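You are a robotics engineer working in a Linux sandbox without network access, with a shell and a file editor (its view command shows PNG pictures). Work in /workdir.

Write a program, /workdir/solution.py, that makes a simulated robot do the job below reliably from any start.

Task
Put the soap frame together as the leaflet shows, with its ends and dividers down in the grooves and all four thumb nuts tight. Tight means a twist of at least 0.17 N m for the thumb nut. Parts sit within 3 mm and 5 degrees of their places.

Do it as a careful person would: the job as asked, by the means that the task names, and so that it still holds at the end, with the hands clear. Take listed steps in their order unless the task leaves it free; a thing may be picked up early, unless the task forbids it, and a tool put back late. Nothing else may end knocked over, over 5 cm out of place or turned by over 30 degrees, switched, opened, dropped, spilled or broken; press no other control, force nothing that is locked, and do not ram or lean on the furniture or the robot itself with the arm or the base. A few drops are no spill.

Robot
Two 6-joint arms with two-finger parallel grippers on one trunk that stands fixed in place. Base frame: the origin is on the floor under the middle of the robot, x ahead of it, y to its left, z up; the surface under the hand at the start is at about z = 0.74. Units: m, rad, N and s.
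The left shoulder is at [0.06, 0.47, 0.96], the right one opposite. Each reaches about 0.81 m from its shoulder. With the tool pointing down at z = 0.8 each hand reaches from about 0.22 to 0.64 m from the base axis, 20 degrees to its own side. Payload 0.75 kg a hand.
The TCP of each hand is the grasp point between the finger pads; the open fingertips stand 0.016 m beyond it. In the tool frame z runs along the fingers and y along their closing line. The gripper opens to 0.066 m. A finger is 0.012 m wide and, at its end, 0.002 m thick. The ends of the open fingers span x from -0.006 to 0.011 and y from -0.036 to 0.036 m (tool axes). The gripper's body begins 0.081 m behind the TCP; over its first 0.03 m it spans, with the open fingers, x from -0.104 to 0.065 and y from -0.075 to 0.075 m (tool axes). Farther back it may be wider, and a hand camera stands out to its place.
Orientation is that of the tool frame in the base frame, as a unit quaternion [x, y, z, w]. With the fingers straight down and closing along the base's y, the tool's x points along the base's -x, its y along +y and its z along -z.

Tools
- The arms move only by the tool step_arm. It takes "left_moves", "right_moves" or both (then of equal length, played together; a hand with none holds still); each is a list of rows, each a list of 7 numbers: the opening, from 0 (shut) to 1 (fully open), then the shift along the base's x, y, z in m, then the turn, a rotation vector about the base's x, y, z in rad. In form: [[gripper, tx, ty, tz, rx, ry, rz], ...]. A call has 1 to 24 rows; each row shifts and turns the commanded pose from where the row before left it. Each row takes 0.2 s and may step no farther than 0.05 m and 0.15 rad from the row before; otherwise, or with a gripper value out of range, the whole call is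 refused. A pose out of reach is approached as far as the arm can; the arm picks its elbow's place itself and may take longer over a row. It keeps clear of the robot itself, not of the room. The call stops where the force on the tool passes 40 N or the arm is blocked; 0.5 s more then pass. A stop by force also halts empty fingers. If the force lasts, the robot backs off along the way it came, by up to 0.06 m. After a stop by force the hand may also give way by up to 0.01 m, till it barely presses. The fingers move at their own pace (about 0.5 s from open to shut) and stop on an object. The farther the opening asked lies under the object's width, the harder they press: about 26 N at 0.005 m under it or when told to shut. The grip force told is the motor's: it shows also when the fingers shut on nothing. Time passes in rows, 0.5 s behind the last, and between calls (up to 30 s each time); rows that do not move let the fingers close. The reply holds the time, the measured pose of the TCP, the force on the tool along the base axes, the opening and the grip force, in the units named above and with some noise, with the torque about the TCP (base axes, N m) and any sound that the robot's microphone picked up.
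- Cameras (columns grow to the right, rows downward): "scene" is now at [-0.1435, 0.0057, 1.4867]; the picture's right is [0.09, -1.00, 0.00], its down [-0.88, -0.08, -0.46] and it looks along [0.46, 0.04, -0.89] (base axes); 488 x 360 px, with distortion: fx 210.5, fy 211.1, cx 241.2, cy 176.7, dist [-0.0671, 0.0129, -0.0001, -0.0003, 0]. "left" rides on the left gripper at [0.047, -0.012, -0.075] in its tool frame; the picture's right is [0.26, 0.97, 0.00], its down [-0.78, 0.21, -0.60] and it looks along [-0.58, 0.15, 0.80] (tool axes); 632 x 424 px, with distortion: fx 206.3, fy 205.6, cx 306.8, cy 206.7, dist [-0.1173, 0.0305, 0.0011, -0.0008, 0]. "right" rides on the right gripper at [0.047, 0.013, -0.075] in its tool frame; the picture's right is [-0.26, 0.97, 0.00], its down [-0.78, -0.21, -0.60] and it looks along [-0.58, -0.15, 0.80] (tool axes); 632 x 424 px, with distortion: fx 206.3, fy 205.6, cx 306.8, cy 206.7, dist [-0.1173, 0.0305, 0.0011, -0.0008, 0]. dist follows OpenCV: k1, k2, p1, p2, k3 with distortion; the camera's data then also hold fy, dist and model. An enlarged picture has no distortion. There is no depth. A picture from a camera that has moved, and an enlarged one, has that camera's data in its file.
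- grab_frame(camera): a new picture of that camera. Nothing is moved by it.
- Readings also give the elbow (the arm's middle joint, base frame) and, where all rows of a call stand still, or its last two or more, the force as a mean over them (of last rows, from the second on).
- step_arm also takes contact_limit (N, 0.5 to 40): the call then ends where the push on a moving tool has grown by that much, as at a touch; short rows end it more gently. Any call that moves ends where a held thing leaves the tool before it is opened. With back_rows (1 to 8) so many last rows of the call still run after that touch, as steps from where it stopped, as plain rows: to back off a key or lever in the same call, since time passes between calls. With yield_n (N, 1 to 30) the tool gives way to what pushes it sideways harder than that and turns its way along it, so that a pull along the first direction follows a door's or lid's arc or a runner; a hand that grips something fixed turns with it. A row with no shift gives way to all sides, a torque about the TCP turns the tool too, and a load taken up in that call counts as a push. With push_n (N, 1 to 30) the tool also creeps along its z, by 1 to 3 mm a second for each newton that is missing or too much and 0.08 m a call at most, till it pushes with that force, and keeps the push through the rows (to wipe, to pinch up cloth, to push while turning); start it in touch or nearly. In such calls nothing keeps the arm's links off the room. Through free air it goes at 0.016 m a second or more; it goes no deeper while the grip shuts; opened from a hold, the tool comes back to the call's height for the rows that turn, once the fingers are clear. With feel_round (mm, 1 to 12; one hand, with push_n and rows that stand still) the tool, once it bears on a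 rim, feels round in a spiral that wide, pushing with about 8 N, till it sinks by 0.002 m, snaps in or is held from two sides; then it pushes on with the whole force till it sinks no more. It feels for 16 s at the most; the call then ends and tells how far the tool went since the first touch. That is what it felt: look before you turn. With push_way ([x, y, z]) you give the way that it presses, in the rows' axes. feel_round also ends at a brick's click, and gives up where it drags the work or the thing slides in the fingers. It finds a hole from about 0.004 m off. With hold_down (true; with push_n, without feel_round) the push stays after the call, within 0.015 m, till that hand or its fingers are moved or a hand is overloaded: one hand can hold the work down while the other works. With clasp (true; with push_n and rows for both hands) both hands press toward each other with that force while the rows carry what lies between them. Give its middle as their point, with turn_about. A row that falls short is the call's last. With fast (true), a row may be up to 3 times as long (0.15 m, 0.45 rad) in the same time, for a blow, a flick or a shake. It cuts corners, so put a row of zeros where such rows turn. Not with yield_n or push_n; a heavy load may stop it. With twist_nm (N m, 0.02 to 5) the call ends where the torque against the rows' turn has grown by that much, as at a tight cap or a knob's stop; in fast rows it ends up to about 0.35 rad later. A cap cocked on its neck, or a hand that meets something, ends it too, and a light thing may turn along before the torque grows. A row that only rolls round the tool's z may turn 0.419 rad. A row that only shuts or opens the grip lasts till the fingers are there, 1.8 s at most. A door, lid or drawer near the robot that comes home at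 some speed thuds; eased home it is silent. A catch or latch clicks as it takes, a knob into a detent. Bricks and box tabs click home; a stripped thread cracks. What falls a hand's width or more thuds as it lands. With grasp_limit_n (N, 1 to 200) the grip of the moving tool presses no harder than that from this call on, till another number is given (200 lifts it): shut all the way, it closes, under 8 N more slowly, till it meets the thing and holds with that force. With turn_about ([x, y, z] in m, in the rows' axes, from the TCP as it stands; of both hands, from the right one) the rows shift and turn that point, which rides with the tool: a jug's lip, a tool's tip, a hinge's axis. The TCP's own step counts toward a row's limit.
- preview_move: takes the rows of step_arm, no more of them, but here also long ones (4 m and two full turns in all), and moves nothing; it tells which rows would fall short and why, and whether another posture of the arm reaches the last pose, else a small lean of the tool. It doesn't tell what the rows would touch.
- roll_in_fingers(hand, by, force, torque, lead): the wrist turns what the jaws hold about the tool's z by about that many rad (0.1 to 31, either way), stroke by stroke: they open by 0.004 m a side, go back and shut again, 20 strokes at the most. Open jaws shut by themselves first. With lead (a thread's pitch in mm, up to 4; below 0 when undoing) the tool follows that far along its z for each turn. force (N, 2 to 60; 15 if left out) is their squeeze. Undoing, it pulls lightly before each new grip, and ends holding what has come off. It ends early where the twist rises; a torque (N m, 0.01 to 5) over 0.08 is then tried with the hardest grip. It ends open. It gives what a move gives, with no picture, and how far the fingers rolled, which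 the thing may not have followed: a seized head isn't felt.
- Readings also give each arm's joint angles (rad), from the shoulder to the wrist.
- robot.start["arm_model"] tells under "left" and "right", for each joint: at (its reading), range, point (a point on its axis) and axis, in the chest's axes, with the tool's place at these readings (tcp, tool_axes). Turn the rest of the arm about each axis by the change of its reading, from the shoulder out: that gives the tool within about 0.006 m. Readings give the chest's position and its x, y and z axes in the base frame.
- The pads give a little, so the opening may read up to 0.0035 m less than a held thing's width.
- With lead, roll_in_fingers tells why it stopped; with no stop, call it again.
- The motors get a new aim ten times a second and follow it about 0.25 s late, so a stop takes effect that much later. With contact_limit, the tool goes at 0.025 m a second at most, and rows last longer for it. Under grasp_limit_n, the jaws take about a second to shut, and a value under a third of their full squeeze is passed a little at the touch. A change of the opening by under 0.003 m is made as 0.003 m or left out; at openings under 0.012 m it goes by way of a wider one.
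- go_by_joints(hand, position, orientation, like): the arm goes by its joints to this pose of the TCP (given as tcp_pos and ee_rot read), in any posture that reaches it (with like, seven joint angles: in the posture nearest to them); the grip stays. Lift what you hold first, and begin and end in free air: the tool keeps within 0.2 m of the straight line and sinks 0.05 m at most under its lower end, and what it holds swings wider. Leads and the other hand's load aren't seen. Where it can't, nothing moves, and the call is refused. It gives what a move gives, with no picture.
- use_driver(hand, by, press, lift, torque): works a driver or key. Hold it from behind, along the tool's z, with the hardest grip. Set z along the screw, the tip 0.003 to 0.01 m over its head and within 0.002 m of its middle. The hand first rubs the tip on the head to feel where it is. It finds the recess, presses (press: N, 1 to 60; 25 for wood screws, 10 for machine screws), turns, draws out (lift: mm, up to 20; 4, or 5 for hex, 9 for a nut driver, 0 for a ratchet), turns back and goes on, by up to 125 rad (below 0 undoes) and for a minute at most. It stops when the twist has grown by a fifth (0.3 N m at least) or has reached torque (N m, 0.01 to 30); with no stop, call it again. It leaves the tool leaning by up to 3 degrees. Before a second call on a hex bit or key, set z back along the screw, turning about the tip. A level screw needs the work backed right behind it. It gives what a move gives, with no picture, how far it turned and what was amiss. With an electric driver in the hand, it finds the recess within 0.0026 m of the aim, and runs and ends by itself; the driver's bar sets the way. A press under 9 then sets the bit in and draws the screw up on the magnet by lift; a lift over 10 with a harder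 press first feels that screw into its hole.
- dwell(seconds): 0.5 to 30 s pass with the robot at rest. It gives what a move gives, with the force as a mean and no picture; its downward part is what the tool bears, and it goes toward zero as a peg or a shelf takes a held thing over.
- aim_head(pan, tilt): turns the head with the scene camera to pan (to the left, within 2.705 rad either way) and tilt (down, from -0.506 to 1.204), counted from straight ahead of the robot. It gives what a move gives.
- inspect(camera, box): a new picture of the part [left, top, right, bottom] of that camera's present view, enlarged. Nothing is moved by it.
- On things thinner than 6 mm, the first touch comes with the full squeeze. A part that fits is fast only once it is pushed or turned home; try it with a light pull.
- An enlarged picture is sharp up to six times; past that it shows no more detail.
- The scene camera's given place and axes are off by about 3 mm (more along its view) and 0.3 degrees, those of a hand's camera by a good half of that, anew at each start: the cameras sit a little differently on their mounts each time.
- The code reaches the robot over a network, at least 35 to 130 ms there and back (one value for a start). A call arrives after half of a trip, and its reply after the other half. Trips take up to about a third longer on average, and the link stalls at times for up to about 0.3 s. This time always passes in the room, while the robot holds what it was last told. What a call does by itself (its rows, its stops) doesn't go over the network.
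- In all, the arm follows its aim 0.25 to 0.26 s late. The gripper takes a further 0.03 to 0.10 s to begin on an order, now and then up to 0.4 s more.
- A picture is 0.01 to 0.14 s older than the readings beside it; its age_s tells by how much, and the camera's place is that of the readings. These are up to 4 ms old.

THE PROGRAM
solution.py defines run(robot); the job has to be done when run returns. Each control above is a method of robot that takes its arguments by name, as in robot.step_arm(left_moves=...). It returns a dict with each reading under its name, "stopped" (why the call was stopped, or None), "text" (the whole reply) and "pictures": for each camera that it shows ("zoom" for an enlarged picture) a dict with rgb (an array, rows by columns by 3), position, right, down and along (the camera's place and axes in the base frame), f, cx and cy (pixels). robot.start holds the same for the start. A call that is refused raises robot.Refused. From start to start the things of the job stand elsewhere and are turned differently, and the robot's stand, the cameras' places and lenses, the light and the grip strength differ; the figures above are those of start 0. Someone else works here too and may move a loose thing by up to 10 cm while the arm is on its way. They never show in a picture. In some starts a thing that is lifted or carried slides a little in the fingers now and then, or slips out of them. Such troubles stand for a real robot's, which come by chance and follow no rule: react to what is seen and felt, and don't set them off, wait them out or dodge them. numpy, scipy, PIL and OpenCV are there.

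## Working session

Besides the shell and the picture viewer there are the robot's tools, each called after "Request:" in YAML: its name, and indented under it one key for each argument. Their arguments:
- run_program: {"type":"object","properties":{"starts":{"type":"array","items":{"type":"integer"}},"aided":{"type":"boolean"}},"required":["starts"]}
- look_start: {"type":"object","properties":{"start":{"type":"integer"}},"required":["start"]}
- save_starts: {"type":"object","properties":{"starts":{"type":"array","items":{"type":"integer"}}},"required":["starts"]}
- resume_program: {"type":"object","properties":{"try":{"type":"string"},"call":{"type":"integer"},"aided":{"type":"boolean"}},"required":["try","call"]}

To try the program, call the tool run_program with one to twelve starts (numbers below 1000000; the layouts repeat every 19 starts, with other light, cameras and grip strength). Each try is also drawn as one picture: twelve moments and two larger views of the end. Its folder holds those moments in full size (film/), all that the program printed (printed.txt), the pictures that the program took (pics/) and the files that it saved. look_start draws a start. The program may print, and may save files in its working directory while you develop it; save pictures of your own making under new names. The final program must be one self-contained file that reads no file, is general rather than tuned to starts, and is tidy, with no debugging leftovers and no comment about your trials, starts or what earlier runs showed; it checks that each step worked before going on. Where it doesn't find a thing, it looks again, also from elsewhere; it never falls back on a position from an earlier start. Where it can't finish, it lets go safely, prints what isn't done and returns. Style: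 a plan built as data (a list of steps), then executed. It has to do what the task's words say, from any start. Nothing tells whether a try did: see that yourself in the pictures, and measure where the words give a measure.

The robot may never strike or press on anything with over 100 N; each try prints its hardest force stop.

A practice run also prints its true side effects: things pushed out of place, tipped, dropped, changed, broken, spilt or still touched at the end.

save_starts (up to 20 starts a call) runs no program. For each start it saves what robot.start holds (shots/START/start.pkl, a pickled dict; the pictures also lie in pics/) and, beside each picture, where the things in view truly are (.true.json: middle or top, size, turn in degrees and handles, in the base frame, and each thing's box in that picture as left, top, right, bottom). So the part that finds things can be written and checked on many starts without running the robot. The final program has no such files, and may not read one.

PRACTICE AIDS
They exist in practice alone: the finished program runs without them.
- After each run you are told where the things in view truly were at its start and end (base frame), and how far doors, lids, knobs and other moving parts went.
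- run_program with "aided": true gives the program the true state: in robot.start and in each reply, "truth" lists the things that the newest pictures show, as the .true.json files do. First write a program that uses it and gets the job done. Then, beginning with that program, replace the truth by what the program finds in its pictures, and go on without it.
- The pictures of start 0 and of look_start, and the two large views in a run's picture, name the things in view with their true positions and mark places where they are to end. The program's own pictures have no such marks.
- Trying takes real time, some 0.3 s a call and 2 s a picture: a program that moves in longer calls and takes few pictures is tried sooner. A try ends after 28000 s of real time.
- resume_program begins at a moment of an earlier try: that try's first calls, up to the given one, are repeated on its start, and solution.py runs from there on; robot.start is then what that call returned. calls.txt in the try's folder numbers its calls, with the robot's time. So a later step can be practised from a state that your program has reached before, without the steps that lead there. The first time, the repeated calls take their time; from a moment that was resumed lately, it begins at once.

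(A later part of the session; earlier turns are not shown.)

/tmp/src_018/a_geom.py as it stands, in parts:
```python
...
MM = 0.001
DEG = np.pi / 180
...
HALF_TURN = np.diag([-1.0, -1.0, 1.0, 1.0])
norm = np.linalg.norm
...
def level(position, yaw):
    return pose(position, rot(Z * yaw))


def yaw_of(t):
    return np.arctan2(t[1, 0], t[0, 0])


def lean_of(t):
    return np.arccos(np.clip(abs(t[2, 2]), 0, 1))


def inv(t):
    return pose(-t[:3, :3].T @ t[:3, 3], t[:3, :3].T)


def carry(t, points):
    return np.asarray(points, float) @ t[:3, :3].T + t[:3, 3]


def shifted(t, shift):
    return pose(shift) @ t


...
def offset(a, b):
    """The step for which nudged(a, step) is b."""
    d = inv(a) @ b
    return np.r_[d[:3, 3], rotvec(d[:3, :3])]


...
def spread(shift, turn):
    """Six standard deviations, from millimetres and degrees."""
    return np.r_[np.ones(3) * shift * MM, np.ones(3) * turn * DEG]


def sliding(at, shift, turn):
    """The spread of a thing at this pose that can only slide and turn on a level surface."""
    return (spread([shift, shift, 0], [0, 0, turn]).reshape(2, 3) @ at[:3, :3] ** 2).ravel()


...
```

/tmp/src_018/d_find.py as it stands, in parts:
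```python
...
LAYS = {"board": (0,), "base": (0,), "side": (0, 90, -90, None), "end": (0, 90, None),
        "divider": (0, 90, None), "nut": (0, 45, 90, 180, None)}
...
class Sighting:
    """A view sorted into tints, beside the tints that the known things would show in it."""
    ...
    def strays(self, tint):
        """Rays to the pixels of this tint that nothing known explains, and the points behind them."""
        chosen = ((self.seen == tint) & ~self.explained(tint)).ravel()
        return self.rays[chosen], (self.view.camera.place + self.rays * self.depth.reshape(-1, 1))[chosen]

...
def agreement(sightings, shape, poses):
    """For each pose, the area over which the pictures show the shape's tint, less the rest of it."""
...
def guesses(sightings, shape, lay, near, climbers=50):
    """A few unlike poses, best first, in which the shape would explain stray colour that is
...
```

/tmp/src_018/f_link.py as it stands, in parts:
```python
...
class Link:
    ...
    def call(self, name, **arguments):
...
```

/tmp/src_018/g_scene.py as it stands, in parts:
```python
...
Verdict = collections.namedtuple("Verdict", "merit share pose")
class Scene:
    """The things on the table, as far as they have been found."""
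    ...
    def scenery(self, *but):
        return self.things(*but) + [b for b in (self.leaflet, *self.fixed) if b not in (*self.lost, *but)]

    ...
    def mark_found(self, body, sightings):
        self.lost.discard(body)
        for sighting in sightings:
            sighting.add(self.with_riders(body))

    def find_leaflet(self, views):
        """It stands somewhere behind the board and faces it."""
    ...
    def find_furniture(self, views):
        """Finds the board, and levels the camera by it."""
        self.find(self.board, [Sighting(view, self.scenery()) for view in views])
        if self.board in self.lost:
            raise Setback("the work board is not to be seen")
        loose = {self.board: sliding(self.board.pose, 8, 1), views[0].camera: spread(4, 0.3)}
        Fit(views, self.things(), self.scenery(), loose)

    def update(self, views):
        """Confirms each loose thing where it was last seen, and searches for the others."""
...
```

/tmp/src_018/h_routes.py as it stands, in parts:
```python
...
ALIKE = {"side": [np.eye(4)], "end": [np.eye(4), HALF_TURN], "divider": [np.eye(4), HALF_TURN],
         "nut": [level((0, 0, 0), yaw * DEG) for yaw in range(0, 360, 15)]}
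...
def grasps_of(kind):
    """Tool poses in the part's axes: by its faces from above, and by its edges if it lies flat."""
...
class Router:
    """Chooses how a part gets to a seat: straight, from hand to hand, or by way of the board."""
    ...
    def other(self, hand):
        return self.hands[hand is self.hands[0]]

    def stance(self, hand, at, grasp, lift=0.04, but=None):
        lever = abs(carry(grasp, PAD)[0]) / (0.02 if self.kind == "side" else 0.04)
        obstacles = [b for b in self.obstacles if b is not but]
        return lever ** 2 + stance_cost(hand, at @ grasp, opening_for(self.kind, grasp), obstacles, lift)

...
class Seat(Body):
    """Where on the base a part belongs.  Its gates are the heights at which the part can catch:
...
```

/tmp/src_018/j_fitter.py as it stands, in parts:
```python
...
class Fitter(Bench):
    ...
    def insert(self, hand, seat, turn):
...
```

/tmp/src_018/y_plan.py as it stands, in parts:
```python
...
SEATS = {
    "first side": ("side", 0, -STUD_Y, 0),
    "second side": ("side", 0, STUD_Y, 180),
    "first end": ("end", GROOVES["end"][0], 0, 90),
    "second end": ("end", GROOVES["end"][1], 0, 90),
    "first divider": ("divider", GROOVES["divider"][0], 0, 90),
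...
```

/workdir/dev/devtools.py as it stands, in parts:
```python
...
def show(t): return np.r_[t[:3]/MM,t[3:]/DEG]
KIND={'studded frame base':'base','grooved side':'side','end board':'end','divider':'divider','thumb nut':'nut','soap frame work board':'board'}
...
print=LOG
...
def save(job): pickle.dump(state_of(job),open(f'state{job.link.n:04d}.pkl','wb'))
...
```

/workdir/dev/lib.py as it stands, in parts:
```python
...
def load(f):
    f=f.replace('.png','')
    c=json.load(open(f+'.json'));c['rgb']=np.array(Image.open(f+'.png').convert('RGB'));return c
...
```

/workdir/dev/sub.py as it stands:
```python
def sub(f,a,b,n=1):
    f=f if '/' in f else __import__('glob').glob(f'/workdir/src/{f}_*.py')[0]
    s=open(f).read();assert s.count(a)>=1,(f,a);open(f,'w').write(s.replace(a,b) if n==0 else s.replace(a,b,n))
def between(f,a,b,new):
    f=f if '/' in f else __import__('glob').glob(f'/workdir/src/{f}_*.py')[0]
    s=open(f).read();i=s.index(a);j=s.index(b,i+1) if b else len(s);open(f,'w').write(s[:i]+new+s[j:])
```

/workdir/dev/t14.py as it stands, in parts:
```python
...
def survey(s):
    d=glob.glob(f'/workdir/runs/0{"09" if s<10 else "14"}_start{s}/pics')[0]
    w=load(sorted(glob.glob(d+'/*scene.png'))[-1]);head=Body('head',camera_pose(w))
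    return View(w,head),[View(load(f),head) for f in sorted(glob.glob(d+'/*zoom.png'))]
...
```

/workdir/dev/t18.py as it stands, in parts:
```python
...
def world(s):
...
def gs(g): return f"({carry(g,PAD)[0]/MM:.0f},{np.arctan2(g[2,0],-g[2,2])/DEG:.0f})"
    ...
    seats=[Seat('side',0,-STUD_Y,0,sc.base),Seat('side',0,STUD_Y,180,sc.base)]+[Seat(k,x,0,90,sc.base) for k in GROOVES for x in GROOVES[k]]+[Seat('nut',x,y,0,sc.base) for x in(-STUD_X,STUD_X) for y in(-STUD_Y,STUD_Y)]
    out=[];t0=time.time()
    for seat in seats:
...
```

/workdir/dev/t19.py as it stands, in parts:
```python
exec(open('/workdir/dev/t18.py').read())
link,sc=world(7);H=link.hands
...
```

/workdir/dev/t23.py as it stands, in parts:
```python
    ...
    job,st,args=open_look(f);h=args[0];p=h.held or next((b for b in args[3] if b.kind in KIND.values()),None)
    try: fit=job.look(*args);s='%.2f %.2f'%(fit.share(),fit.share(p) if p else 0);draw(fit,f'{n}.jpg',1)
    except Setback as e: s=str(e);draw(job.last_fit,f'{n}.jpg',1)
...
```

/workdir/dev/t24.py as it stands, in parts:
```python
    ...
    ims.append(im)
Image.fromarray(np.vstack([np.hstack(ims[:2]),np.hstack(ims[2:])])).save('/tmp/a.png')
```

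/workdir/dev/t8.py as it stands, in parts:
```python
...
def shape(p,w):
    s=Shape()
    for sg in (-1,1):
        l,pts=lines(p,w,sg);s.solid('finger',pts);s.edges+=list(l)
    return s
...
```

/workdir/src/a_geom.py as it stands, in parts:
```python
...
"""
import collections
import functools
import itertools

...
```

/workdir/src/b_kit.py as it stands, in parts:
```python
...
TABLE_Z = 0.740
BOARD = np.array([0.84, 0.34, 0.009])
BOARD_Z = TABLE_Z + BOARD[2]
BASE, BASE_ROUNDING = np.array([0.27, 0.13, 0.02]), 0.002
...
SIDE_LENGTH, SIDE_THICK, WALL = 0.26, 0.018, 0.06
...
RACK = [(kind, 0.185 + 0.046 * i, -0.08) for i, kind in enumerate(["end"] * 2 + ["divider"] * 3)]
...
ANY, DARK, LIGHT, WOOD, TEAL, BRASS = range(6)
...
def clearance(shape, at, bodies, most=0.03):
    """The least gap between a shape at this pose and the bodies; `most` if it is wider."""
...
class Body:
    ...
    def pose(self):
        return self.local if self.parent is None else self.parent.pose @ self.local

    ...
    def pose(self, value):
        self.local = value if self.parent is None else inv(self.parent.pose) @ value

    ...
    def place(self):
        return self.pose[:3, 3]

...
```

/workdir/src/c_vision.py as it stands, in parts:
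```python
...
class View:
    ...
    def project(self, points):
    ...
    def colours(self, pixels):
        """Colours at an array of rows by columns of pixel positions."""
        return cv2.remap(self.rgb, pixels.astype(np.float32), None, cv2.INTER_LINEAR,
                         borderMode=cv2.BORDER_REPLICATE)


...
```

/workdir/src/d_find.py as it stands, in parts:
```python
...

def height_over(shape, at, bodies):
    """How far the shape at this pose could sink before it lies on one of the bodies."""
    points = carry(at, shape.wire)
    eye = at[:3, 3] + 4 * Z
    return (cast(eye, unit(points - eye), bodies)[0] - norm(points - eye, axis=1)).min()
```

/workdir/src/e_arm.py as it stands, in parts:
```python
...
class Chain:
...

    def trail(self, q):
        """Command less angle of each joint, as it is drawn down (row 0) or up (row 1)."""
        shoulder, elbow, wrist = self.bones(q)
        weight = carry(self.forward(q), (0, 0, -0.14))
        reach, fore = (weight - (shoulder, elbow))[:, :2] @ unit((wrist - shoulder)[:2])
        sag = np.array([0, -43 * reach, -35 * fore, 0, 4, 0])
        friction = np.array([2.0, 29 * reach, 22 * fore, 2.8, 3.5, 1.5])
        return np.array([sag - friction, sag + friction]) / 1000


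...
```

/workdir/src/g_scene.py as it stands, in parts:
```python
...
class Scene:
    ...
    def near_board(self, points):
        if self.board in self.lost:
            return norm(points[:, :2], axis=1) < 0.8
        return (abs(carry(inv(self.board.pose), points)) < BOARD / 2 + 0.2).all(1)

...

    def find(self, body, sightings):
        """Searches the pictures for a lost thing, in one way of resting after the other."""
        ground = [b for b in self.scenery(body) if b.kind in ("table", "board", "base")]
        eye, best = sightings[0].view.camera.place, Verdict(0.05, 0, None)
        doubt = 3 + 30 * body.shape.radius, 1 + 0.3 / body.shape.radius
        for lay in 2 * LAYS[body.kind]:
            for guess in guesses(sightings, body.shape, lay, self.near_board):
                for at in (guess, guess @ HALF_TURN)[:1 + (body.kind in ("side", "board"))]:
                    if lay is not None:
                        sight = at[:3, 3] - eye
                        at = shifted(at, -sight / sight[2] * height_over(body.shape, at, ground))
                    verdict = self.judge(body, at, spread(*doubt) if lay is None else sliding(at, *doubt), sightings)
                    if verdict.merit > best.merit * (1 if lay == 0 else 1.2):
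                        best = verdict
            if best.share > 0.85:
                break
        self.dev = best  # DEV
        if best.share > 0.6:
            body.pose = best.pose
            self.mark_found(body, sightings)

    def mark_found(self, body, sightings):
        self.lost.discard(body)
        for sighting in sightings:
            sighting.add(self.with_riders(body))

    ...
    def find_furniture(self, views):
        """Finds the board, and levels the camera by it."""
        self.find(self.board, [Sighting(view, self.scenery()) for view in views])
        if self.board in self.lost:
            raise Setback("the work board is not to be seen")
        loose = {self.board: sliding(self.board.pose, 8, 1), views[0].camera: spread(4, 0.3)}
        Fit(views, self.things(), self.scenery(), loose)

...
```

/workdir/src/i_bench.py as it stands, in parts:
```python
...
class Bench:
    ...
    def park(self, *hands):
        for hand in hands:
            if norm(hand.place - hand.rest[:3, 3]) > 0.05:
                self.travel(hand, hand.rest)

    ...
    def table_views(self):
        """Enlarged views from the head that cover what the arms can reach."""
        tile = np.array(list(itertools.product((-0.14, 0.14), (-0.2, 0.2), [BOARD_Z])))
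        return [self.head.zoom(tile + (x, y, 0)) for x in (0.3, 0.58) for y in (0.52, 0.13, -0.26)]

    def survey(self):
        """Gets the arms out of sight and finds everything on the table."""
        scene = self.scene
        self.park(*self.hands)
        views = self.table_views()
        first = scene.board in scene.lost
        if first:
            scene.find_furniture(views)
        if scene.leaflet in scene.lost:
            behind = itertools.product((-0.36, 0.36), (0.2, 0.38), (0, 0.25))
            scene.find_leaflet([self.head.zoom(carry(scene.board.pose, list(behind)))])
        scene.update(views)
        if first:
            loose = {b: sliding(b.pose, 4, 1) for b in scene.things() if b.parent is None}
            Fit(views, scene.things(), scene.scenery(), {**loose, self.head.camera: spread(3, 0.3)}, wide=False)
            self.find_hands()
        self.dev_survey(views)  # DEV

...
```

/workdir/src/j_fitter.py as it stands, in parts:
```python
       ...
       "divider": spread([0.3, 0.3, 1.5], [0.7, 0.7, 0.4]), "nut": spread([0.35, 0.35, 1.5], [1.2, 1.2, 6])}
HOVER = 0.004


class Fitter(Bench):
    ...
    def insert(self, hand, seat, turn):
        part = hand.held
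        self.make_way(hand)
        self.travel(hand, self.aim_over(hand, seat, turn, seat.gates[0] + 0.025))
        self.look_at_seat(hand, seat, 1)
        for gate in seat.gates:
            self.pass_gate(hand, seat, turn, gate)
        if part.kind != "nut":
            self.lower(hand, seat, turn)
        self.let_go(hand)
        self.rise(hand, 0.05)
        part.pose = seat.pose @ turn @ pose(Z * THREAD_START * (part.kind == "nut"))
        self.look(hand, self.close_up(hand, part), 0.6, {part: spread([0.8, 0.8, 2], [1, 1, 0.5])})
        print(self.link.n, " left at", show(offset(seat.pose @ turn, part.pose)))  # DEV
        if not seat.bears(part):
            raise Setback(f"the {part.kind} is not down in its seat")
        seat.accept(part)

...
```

```bash
cd /workdir && export OMP_NUM_THREADS=1; python3 - <<'E'
exec(open('/workdir/dev/sub.py').read())
sub('a','import collections\n','import collections\nimport contextlib\n')
sub('e','''    def trail(self, q):
        return self.chain.trail(q) + self.learned
''','''    def restate(self):
        """Gives the command outright, in free air, so that it is known exactly."""
        with contextlib.suppress(self.link.robot.Refused):
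            self.link.call("go_by_joints", hand=self.name, position=self.aim[:3, 3].tolist(), like=np.insert(self.q, 2, 0).tolist(),
                           orientation=Rotation.from_matrix(self.aim[:3, :3]).as_quat().tolist())

    def trail(self, q):
        return self.chain.trail(q) + self.learned
''')
sub('i','''        self.park(*self.hands)
        views = self.table_views()
''','''        self.park(*self.hands)
        for hand in self.hands:
            hand.restate()
        views = self.table_views()
''')
sub('j','''{part: spread([0.8, 0.8, 2], [1, 1, 0.5])})''','''{part: RELEASED[part.kind]})''')
sub('j','''HOVER = 0.004
''','''# How far a part that has entered its seat can be from where it should end.
RELEASED = {"side": spread([0.6, 0.6, 2], [0.3, 0.7, 0.25]), "end": spread([0.8, 0.4, 2], [0.1, 1, 0.4]),
            "divider": spread([0.8, 0.4, 2], [0.1, 1, 0.4]), "nut": spread([0.8, 0.8, 2], [1, 1, 0])}
HOVER = 0.004
''')
E
cat > dev/t30.py <<'E'
# top views of layouts
import sys;A=sys.argv[1:];sys.argv=sys.argv[:1]
exec(open('/workdir/dev/t18.py').read())
ims=[]
for s in map(int,A):
    link,sc=world(s);im=np.full((330,500,3),255,'u1');px=lambda p:np.c_[(0.75-p[:,1])*400,(0.92-p[:,0])*400].astype('i4')
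    for b in [sc.leaflet,*sc.kit]:
        if b.kind=='rack': continue
        c={'board':(210,210,210),'leaflet':(150,150,255),'base':(90,90,90),'nut':(200,150,0),'divider':(0,150,150)}.get(b.kind,(150,90,30))
        cv2.fillConvexPoly(im,cv2.convexHull(px(carry(b.pose,b.shape.corners))),c)
    for h in link.hands:
        for r in (0.55,): cv2.circle(im,tuple(px(h.chain.shoulder[None])[0].tolist()),int(r*400),(255,0,0))
    cv2.putText(im,str(s),(5,20),0,0.7,(0,0,0));ims.append(im)
Image.fromarray(np.vstack([np.hstack(ims[i:i+3]) for i in range(0,len(ims),3)])).save('/tmp/a.png')
E
(python3 dev/t18.py 1 15 3 > /tmp/o1 &  python3 dev/t18.py 5 10 11; wait; cat /tmp/o1); python3 dev/t30.py 1 15 3 5 10 11
```

```text
5 s:1L(0,12) s:3L(0,12) e:12R(-28,-48)>(10,12) e:1R(0,0) d:12R(-28,-48)>(10,12) d:4R(0,24) d:2R(0,12) n:6R(-1,-40) n:14R(0,0)_1L(0,0) n:5R(-1,-20) n:NOWAY 13s
10 s:1L(0,0) s:4L(0,-12) e:1L(0,0) e:1L(0,0) d:2L(0,12) d:12R(-28,-48)>(10,12) d:12R(-28,-48)>(10,12) n:2L(-0,-10) n:6L(-1,-30) n:4R(-1,-30) n:NOWAY 8s
11 s:1L(0,0) s:1L(0,0) DRAG[-18. -22.   0.]0s e:13R(-28,-48)>(10,12) e:1R(0,0) d:12R(-28,-48)>(10,12) d:4R(-10,24) d:2R(0,12) n:2L(1,20) n:43R(-1,-20)_9L(-1,-40) n:2R(0,0) n:2R(0,10) 14s
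1 s:4L(0,24) s:2L(0,12) NODRAG e:3R(0,12) e:NOWAY d:4R(0,24) d:13R(28,36)>(0,-36) d:14R(-28,-48)>(0,24) n:2L(-0,-10) n:4R(-1,-30) n:10R(-2,-50) n:22R(1,30)_38R(-1,-30)_38R(-1,-30)_38R(-1,-30)_ 23s
15 s:1L(0,0) s:4L(0,24) DRAG[-78.  82. -20.]4s e:12R(-28,-48)>(10,12) e:NOWAY d:12R(-28,-48)>(10,12) d:12R(-28,-48)>(10,12) d:12R(-28,-48)>(10,12) n:2L(-0,-10) n:3L(-1,-20) n:4R(-1,-20) n:4R(1,30) 15s
3 s:1L(0,0) s:1L(0,0) e:1L(0,0) e:2L(0,0) d:3L(-10,24) d:13R(-28,-48)>(10,12) d:13R(-28,-48)>(10,12) n:1L(0,0) n:14R(-0,-10)_2L(-0,-10) n:4R(1,40) n:NOWAY 13s
```

View /tmp/a.png

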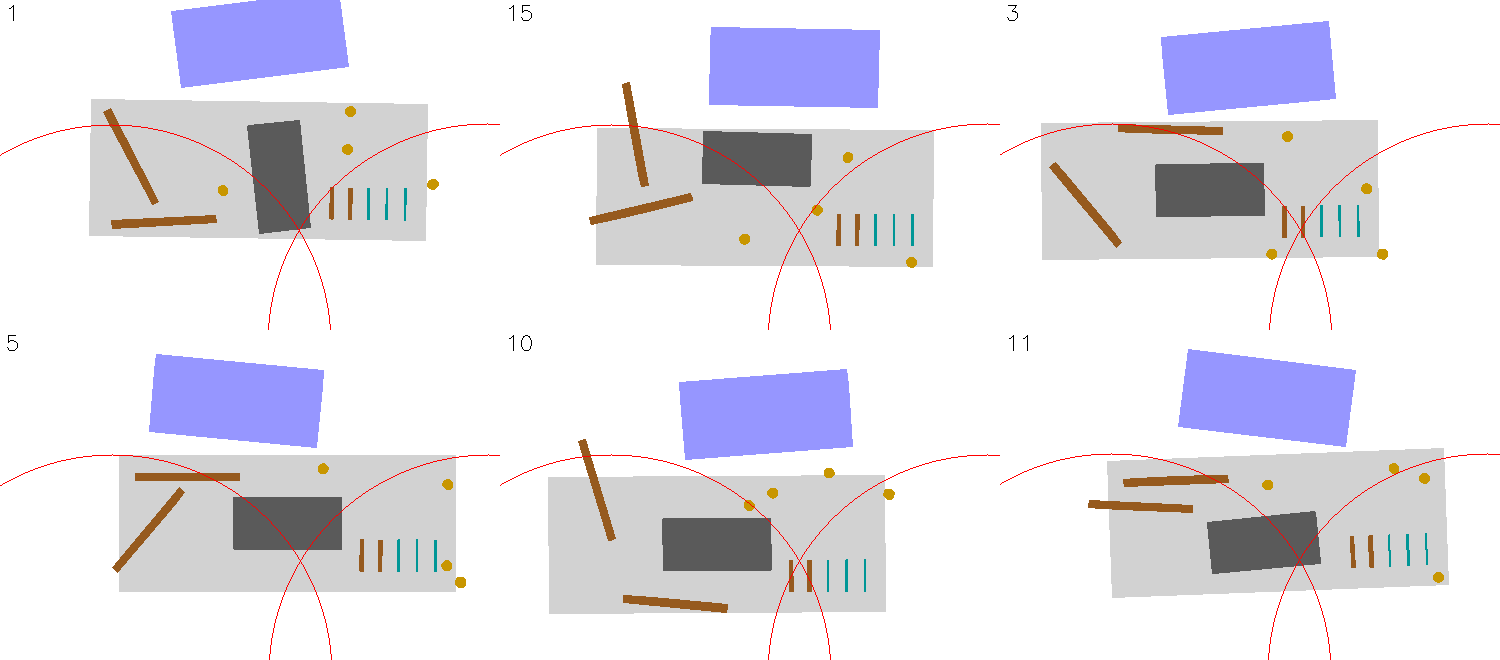

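```bash
cd /workdir && export OMP_NUM_THREADS=1; python3 - <<'E'
import pickle
for r in (0,6,9,17):
    L=[e for e in pickle.load(open(f'runs/018_start{r}/log.pkl','rb')) if e[1]=='call']
    B=[[t for t in e[4].get('truth') or [] if 'base' in t['name']] for e in L];B=[b[0] for b in B if b]
    print(r,B[0]['centre'],B[0]['yaw'],B[-1]['centre'],B[-1]['yaw'])
E
cat > dev/t31.py <<'E'
import sys;A=sys.argv[1:];sys.argv=sys.argv[:1]
exec(open('/workdir/dev/t18.py').read())
for s in map(int,A):
    link,sc=world(s);H=link.hands;out=[]
    seats={k:Seat(*v,sc.base) for k,v in SEATS.items()}
    for nut in sc.parts[-4:]:
        cs=[]
        for extra,but in (([],[sc.base]),([],[]),(list(seats.values()),[])):
            R=Router(H,sc,seats['first nut']);R.obstacles=[b for b in R.obstacles+extra if b not in but]
            cs.append(min((R.stance(h,nut.pose@t,g,but=nut),h.name[0]+gs(g)) for h in H for t in ALIKE['nut'] for g in grasps_of('nut')))
        if cs[2][0]>5: out.append(f"{(nut.place[:2]*1000).round()} lean{lean_of(nut.pose)/DEG:.0f} "+' '.join('%.0f%s'%c for c in cs))
    print(s,' | '.join(out),flush=True)
E
python3 dev/t31.py 0 1 2 3 4 5 6 7 8 > /tmp/o1 & python3 dev/t31.py 9 10 11 12 13 14 15 16 17 18; wait; cat /tmp/o1
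```

```text
0 [0.429, 0.133, 0.795] 165.0 [0.381, 0.206, 0.795] 174.0
6 [0.487, 0.215, 0.795] 92.0 [0.444, 0.244, 0.795] 75.0
9 [0.399, 0.066, 0.795] 171.0 [0.38, 0.188, 0.795] 176.0
17 [0.441, 0.222, 0.795] -18.0 [0.443, 0.213, 0.795] -18.0
9 [576.  10.] lean0 3l(-1,-40) infl(-0,-10) infl(-0,-10)
10 [512.  68.] lean0 1l(-1,-20) 2l(-0,-10) 13l(1,30) | [ 504. -221.] lean34 infl(-0,-10) infl(-0,-10) infl(-0,-10)
11 
12 
13 
14 
15 
16 
17 
18 
0 
1 
2 [585. 104.] lean0 2l(-1,-20) 2l(-1,-20) infl(-0,-10)
3 [578.  31.] lean0 3l(-1,-40) infl(-0,-10) infl(-0,-10)
4 
5 [573. -58.] lean0 2r(-1,-30) infl(-0,-10) infl(-0,-10)
6 
7 
8 
```

```bash
cd /workdir && export OMP_NUM_THREADS=1; sed 's/    out=\[\];t0=time.time()/    out=[];t0=time.time();sc.lost=set(sc.parts[-4:])/' dev/t18.py > /tmp/t18b.py; python3 /tmp/t18b.py 1 > /tmp/o1 & python3 /tmp/t18b.py 15; wait; cat /tmp/o1; python3 - <<'E'
import sys;sys.argv=['a']
exec(open('/workdir/dev/t18.py').read())
for s in range(19):
    link,sc=world(s)
    for n in sc.parts[-4:]:
        if n.pose[2,2]<0.99: print(s,n.place*1000,np.arccos(n.pose[2,2])/DEG,n.pose[:3,2])
E
```

```text
15 s:1L(0,0) s:4L(0,24) DRAG[-82. -58. -10.]2s e:NOWAY e:2R(0,0) d:12R(-28,-48)>(10,12) d:12R(-28,-48)>(10,12) d:3R(-10,24) n:NOWAY n:NOWAY n:NOWAY n:NOWAY 8s
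1 s:4L(0,24) s:2L(0,12) DRAG[-15. 139.  40.]7s e:13R(-28,-48)>(10,12) e:13R(-28,-48)>(10,12) d:12R(-28,-48)>(10,12) d:13R(-28,-48)>(10,12) d:14R(-28,-48)>(10,12) n:NOWAY n:NOWAY n:NOWAY n:NOWAY 12s
1 [ 462.44 -326.22  743.5 ] 46.309605575497464 [-0.36 -0.62  0.69]
3 [ 285.19 -198.37  748.97] 48.57607577287604 [-0.07 -0.75  0.66]
5 [ 289.72 -393.39  741.93] 53.66872918292775 [-0.06 -0.8   0.59]
10 [ 503.86 -221.46  757.09] 146.15367174375905 [ 0.55 -0.11 -0.83]
```

```bash
cd /workdir && export OMP_NUM_THREADS=1; cat dev/t14.py | head -20; cat dev/t16.py; python3 - <<'E'
import sys;sys.argv=['a']
exec(open('/workdir/dev/t18.py').read())
ims=[]
for s in (1,3,5,10,12):
    T=[t for t in json.load(open(f'/workdir/shots/{s}/pics/000_scene.true.json'))['things'] if 'nut' in t['name'] and t['tilt']>3]
    w,V=survey(s)
    for t in T:
        print(s,t['centre'],t['tilt']);c=np.array(t['centre'])
        v=max(V,key=lambda v:min(*v.project(c),*(v.size-v.project(c))));g=np.stack(np.meshgrid(*[np.arange(-100,100)/4]*2),-1)+v.project(c)
        ims.append(v.colours(g).astype('u1'))
Image.fromarray(np.hstack(ims)).save('/tmp/a.png')
E
```

```text
exec(open('/workdir/dev/lib.py').read())
def survey(s):
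    d=glob.glob(f'/workdir/runs/0{"09" if s<10 else "14"}_start{s}/pics')[0]
    w=load(sorted(glob.glob(d+'/*scene.png'))[-1]);head=Body('head',camera_pose(w))
    return View(w,head),[View(load(f),head) for f in sorted(glob.glob(d+'/*zoom.png'))]
if __name__=='__main__':
    ims=[]
    for s in range(19):
        w,V=survey(s)
        B=truth_bodies(s)
        ALL=B+[Body('trunk'),Body('table')]
        f=Fit(V,B,ALL,{w.camera:spread(4,.4)})
        cols={}
        for v in V:
            g=np.stack(np.meshgrid(np.arange(2,486,2),np.arange(2,358,2)),-1)
            d,l=cast(v.camera.place,v.rays(g.reshape(-1,2)),ALL);l=l.reshape(g.shape[:2]).astype('u1')
            k=np.ones((2,2),'u1');ok=cv2.erode(l,k)==cv2.dilate(l,k)
            c=v.colours(g)
            for i in np.unique(l): cols.setdefault(i,[]).append(c[ok&(l==i)])
        med={i:np.median(np.vstack(c),0) for i,c in cols.items() if len(np.vstack(c))>5}
__name__='x';exec(open('/workdir/dev/t14.py').read())
LF={3:(0.744,0.125,-84),4:(0.765,0.202,-85),5:(0.732,0.162,-95),7:(0.726,0.102,-90),10:(0.709,0.085,-86),16:(0.763,0.161,-97),0:(0.758,0.142,-100)}
for s in (map(int,sys.argv[1:]) if sys.argv[1:] else range(19)):
    w,V=survey(s);T=truth_bodies(s);t0=time.time()
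    sc=Scene([]);M={}
    sc.find(sc.board,[Sighting(v,sc.scenery()) for v in V]);M[sc.board]=sc.dev.share
    Fit(V,[sc.board],sc.scenery(),{sc.board:sliding(sc.board.pose,6,1),w.camera:spread(4,.3)})
    sc.find_leaflet(V[4:5]);lm=sc.dev.share
    S=[Sighting(v,sc.scenery()) for v in V]
    for p,(k,x,y) in zip(sc.parts[2:7],RACK):
        at=sc.board.pose@level((x,y,0),np.pi/2)
        M[p]=sc.judge(p,at,sliding(at,2,1),S).share
        if M[p]>0.7: sc.mark_found(p,S)
    for b in (sc.base,*sc.parts):
        if b in sc.lost: sc.find(b,S);M[b]=sc.dev.share
    lo={b:sliding(b.pose,5,2) for b in sc.things()};lo[w.camera]=spread(4,.3)
    f=Fit(V,sc.things(),sc.scenery(),lo,wide=False)
    o=[]
    for b in (sc.board,sc.base,*sc.parts):
        if b in sc.lost: o.append(f'{b.kind}:LOST');continue
        t=min((t for t in T if t.kind==b.kind),key=lambda t:norm(t.place-b.place))
        d=norm((carry(t.pose,t.shape.middle)-carry(b.pose,b.shape.middle)-([t for t in T if t.kind=='board'][0].place-sc.board.place)*(b.kind!='board'))[:2])/MM
        a=wrap(yaw_of(t.pose)-yaw_of(b.pose),2*np.pi if b.kind in('side','board') else np.pi)/DEG*(b.kind!='nut')
        tl=np.arccos(np.clip(b.pose[2,2],-1,1))/DEG
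        o.append(f"{b.kind[:2]}{M[b]*100:.0f}"+(f"[!{d:.0f}mm {a:.0f} t{tl:.0f}]" if d>(12 if b.kind=='board' else 5) or abs(a)>2 or tl>3 else ''))
    print(s,' '.join(o),'lf%.2f'%lm,(np.r_[sc.leaflet.place[:2]*1000,yaw_of(sc.leaflet.pose)/DEG]-np.array(LF.get(s,(0,0,0)))*(1000,1000,1)).round(),'%.0fs'%(time.time()-t0),flush=True)
1 [0.458, -0.336, 0.752] 90
3 [0.282, -0.209, 0.751] 53
5 [0.28, -0.396, 0.751] 54
10 [0.505, -0.221, 0.75] 16
12 [0.326, -0.19, 0.75] 14
```

View /tmp/a.png

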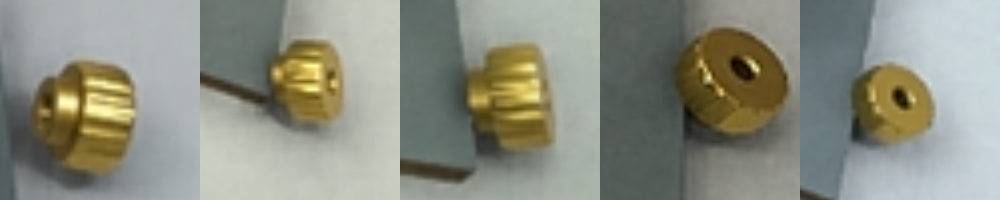

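```bash
cd /workdir && export OMP_NUM_THREADS=1; cat > dev/t32.py <<'E'
# survey against the truth; renews the caches
import sys,os;A=sys.argv[1:];sys.argv=sys.argv[:1]
exec(open('/workdir/dev/t18.py').read())
_f=Scene.find;M={}
def find(self,b,s): _f(self,b,s);M[b]=self.dev.share
Scene.find=find
for s in map(int,A):
    t0=time.time();w,V=survey(s);sc=Scene([]);sc.find_furniture(V);sc.find_leaflet(V[3:]);sc.update(V)
    if not sc.lost: pickle.dump([b.local for b in (sc.leaflet,*sc.kit)],open(f'/tmp/w{s}.pkl','wb'))
    T=[t for c in('scene','left','right') for t in json.load(open(f'/workdir/shots/{s}/pics/000_{c}.true.json'))['things']];o=[]
    d0=sc.base.place[:2]-[t for t in T if 'base' in t['name']][0]['centre'][:2]
    for b in sc.parts:
        if b in sc.lost: continue
        c=carry(b.pose,b.shape.middle);t=min((t for t in T if KIND.get(t['name'])==b.kind),key=lambda t:norm(t['centre']-c))
        d=norm(c-t['centre']-np.r_[d0,0])/MM;tl=np.arccos(np.clip(b.pose[2,2],-1,1))/DEG
        if b in M or d>4: o.append(f"{b.kind[0]}{M.get(b,0)*100:.0f}"+(f"[{d:.0f}mm t{tl:.0f}/{t['tilt']}]" if d>4 or tl+t['tilt']>3 else ''))
    print(s,*o,[b.kind for b in sc.lost],'%.0fs'%(time.time()-t0),flush=True)
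E
python3 dev/t32.py 0 1 2 3 4 5 6 7 8 > /tmp/o1 & python3 dev/t32.py 9 10 11 12 13 14 15 16 17 18; wait; cat /tmp/o1
```

```text
9 s100 s100 n99 n96 n93 n92 [] 10s
10 s100 s100 n99[12mm t0/0] n100 n98 n95[2mm t0/16] [] 9s
11 s90 s95 n100 n100 n100 n95 [] 10s
12 s99 s89 n99 n97 n91 n93[2mm t0/14] [] 9s
13 s99 s100 n98 n100 n98 n98 [] 11s
14 s100 s100 n97 n99 n95 n96 [] 10s
15 s97 s100 n100 n100 n100 n98 [] 11s
16 s100 s100 n98 n94 n99 n87 [] 9s
17 e0[363mm t0/0] e0[370mm t0/0] d0[471mm t0/0] d0[485mm t0/0] d0[503mm t0/0] s100[621mm t43/0] s88[310mm t51/0] n100[473mm t0/0] n98[473mm t0/0] n94[473mm t0/0] n93[474mm t0/0] ['base', 'leaflet'] 22s
18 s100 s100 n99 n98 n91 n98 [] 10s
0 s100 s96 n97 n93 n98 n92 [] 10s
1 s99 s98 n97 n100 n93 n93[1mm t90/90] [] 12s
2 s100 s100 n98 n100 n98 n96 [] 11s
3 s98 s99 n98 n93 n98 n100[6mm t51/53] [] 9s
4 s100 s97 n100 n100 n99 n99 [] 10s
5 s93 s97 n100 n91 n88 n91[3mm t56/54] [] 12s
6 s99 s95 n100 n95 n95 n87 [] 10s
7 s100 s100 n99 n100 n98 n99 [] 11s
8 s100 s99 n98 n98 n92 n95 [] 9s
```

```bash
cd /workdir && export OMP_NUM_THREADS=1; cat > /tmp/q.py <<'E'
import sys;sys.argv=['a']
exec(open('/workdir/dev/t18.py').read())
_j=Scene.judge
def judge(self,b,at,*a):
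    v=_j(self,b,at,*a)
    if b.kind in('base','board'): print('  ',b.kind,(v.pose[:3,3]*1000).round(),round(yaw_of(v.pose)/DEG),'%.2f %.2f'%v[:2],end=';')
    return v
Scene.judge=judge
w,V=survey(17);c0=w.camera.local
for k in range(7):
    w.camera.local=c0;sc=Scene([]);sc.find_furniture(V);sc.find(sc.base,[Sighting(v,sc.scenery()) for v in V]);print('\n',k,sc.base in sc.lost,show(offset(c0,w.camera.local)))
E
python3 /tmp/q.py | cut -c1-420; grep -h "work board" -A8 shots/17/pics/000_scene.true.json | tr -d ' \n' | cut -c1-100
```

```text
   board [392. 249. 749.] 97 0.00 0.09;   board [434. 194. 749.] -86 0.03 0.38;   board [299. 200. 749.] -78 0.00 0.06;   board [288. 183. 749.] 105 0.00 0.07;   board [229.  44. 749.] -12 0.00 0.11;   board [225. -62. 749.] -180 0.13 0.60;   board [296.  40. 749.] -20 0.00 0.13;   board [272.  40. 749.] 162 0.04 0.39;   board [473. 235. 749.] -90 0.12 0.59;   board [473. 226. 749.] 90 0.02 0.33;   board [389. 199. 7
 0 False [-0.22  3.04  5.35  0.05  0.13 -0.08]
   board [394. 195. 749.] 98 0.00 0.13;   board [417. 192. 749.] -86 0.02 0.33;   board [217.  14. 749.] -3 0.01 0.22;   board [225. -62. 749.] -180 0.13 0.60;   board [437. 208. 749.] -73 0.00 0.18;   board [430. 194. 749.] 110 0.00 0.09;   board [238.  50. 749.] -18 0.00 0.12;   board [271.  40. 749.] 162 0.04 0.39;   board [290.  89. 749.] -30 0.00 0.14;   board [270.  68. 749.] 150 0.00 0.15;   board [418. 187. 7
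 1 True [-0.24  0.14  0.08  0.01  0.06 -0.05]
   board [384. 138. 749.] 106 0.00 0.04;   board [402. 157. 749.] -76 0.00 0.17;   board [473. 188. 749.] 90 0.02 0.31;   board [473. 189. 749.] -90 0.52 0.94;   board [217.  14. 749.] -3 0.01 0.22;   board [225. -62. 749.] -180 0.13 0.60;   board [272.  40. 749.] 162 0.04 0.39;   board [274.  38. 749.] -17 0.00 0.12;   board [269.  80. 749.] -37 0.00 0.11;   board [327.  50. 749.] 147 0.00 0.10;   base [443. 226. 74
 2 False [-0.22  3.04  5.35  0.05  0.13 -0.08]
   board [392. 250. 749.] 97 0.00 0.09;   board [434. 194. 749.] -86 0.03 0.38;   board [402. 201. 749.] 107 0.00 0.07;   board [389. 196. 749.] -77 0.00 0.20;   board [217.  16. 749.] -3 0.01 0.21;   board [225. -62. 749.] -180 0.13 0.60;   board [326.  72. 749.] -40 0.00 0.10;   board [297.  46. 749.] 138 0.00 0.00;   board [473. 189. 749.] -90 0.52 0.94;   board [473. 183. 749.] 90 0.02 0.30;   base [443. 226. 749
 3 False [-0.22  3.04  5.35  0.05  0.13 -0.08]
   board [388. 237. 749.] 98 0.00 0.12;   board [430. 192. 749.] -88 0.03 0.36;   board [317. 197. 749.] -79 0.00 0.12;   board [297. 189. 749.] 103 0.00 0.04;   board [355. 154. 749.] -66 0.00 0.15;   board [350. 111. 749.] 116 0.00 0.09;   board [217.  14. 749.] -3 0.01 0.22;   board [225. -62. 749.] -180 0.13 0.60;   board [262.  92. 749.] -29 0.00 0.15;   board [273. 100. 749.] 151 0.00 0.00;   board [396. 199. 7
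 4 False [-0.22  3.04  5.35  0.05  0.13 -0.08]
   board [344. 155. 749.] 98 0.00 0.07;   board [349. 194. 749.] -81 0.00 0.12;   board [473. 189. 749.] -90 0.52 0.94;   board [473. 188. 749.] 90 0.02 0.31;   board [384. 151. 749.] 109 0.00 0.06;   board [429. 170. 749.] -69 0.00 0.11;   board [274.  39. 749.] -17 0.00 0.12;   board [272.  40. 749.] 162 0.04 0.39;   board [217.  16. 749.] -3 0.01 0.21;   board [225. -62. 749.] -180 0.13 0.60;   base [443. 226. 749
 5 False [-0.22  3.04  5.35  0.05  0.13 -0.08]
   board [347. 166. 749.] 96 0.00 0.07;   board [365. 192. 749.] -82 0.00 0.17;   board [473. 165. 749.] 90 0.01 0.23;   board [473. 189. 749.] -90 0.52 0.94;   board [412. 150. 749.] 116 0.00 0.09;   board [417. 172. 749.] -66 0.00 0.12;   board [217.  16. 749.] -3 0.01 0.21;   board [225. -62. 749.] -180 0.13 0.60;   board [287.  86. 749.] -28 0.00 0.12;   board [265.  62. 749.] 152 0.00 0.13;   base [443. 226. 749
 6 False [-0.22  3.04  5.35  0.05  0.13 -0.08]
{"time_s":0.0,"things":[{"name":"studdedframebase","centre":[0.441,0.222,0.795],"size":[0.27,0.13,0.
```

```bash
cd /workdir && export OMP_NUM_THREADS=1; python3 - <<'E'
exec(open('/workdir/dev/sub.py').read())
between('d','def height_over',None,'''def grounded(shape, at, eye, ground):
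    """The pose slid along the line of sight onto the lowest surface that has room for the shape."""
    sight, lowest = at[:3, 3] - eye, carry(at, shape.corners)[:, 2].min()
    poses = [shifted(at, sight / sight[2] * (z - lowest)) for z in (TABLE_Z, BOARD_Z, BOARD_Z + BASE[2])]
    return next((there for there in poses if clearance(shape, there, ground) > -0.0025), poses[-1])


''')
between('g','    def find(self, body','    def mark_found','''    def find(self, body, sightings, hints=(), least=0.6):
        """Searches the pictures for a lost thing: at the poses hinted at, and then everywhere,
        in one way of resting after the other."""
        ground = [b for b in self.scenery(body) if b.kind in ("board", "base")]
        doubt = 3 + 30 * body.shape.radius, 1 + 0.3 / body.shape.radius
        verdicts = [self.judge(body, at, sliding(at, *doubt), sightings) for at in hints]
        best = max([Verdict(0.05, 0, None), *verdicts], key=lambda verdict: verdict.merit)
        for lay in 2 * LAYS[body.kind]:
            if best.share > 0.85:
                break
            for guess in guesses(sightings, body.shape, lay, self.near_board):
                for at in (guess, guess @ HALF_TURN)[:1 + (body.kind in ("side", "board"))]:
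                    if lay is not None:
                        at = grounded(body.shape, at, sightings[0].view.camera.place, ground)
                    verdict = self.judge(body, at, spread(*doubt) if lay is None else sliding(at, *doubt), sightings)
                    if verdict.merit > best.merit * (1 if lay == 0 else 1.2):
                        best = verdict
        self.dev = best  # DEV
        if best.share > least:
            body.pose = best.pose
            self.mark_found(body, sightings)

''')
between('g','        """Finds the board, and levels','        if self.board in self.lost:\n            raise','''        """Finds the board, beginning from the teal dividers in its rack, and levels the camera by it."""
        sightings, hints = [Sighting(view, self.scenery()) for view in views], []
        rays, behind = map(np.vstack, zip(*(s.strays(TEAL) for s in sightings)))
        if len(rays):
            anchor = np.median(behind + rays / rays[:, 2:] * (BOARD[2] + WALL / 2), axis=0) - Z * WALL / 2
            hints = np.array([level(anchor, yaw * DEG) @ inv(pose((*RACK[3][1:], 0))) for yaw in range(0, 360, 3)])
            hints = hints[np.argsort(-agreement(sightings, self.board.shape, hints))[:6]]
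        self.find(self.board, sightings, hints, least=0.72)
''')
E
python3 dev/t32.py 0 1 2 3 4 5 6 7 8 > /tmp/o1 & python3 dev/t32.py 9 10 11 12 13 14 15 16 17 18; wait; cat /tmp/o1; sed -i 's/range(7)/range(1)/' /tmp/q.py; python3 /tmp/q.py
```

```text
   board [473. 189. 749.] -90 0.52 0.93;   board [473. 189. 749.] -90 0.52 0.94;   board [473. 189. 749.] -90 0.52 0.93;   board [231. 172. 749.] -45 0.00 0.15;   board [473. 189. 749.] -90 0.52 0.93;   board [391. 195. 749.] -79 0.01 0.24;   base [443. 226. 749.] 162 0.70 0.92;
 0 False [-0.22  3.05  5.35  0.05  0.13 -0.08]Traceback (most recent call last):
  File "/workdir/dev/t32.py", line 8, in <module>
    t0=time.time();w,V=survey(s);sc=Scene([]);sc.find_furniture(V);sc.find_leaflet(V[3:]);sc.update(V)
                                              ~~~~~~~~~~~~~~~~~^^^
  File "/workdir/src/g_scene.py", line 91, in find_furniture
    self.find(self.board, sightings, hints, least=0.72)
    ~~~~~~~~~^^^^^^^^^^^^^^^^^^^^^^^^^^^^^^^^^^^^^^^^^^
TypeError: find() got an unexpected keyword argument 'least'
Traceback (most recent call last):
  File "/workdir/dev/t32.py", line 8, in <module>
    t0=time.time();w,V=survey(s);sc=Scene([]);sc.find_furniture(V);sc.find_leaflet(V[3:]);sc.update(V)
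                                              ~~~~~~~~~~~~~~~~~^^^
  File "/workdir/src/g_scene.py", line 91, in find_furniture
    self.find(self.board, sightings, hints, least=0.72)
    ~~~~~~~~~^^^^^^^^^^^^^^^^^^^^^^^^^^^^^^^^^^^^^^^^^^
TypeError: find() got an unexpected keyword argument 'least'
```

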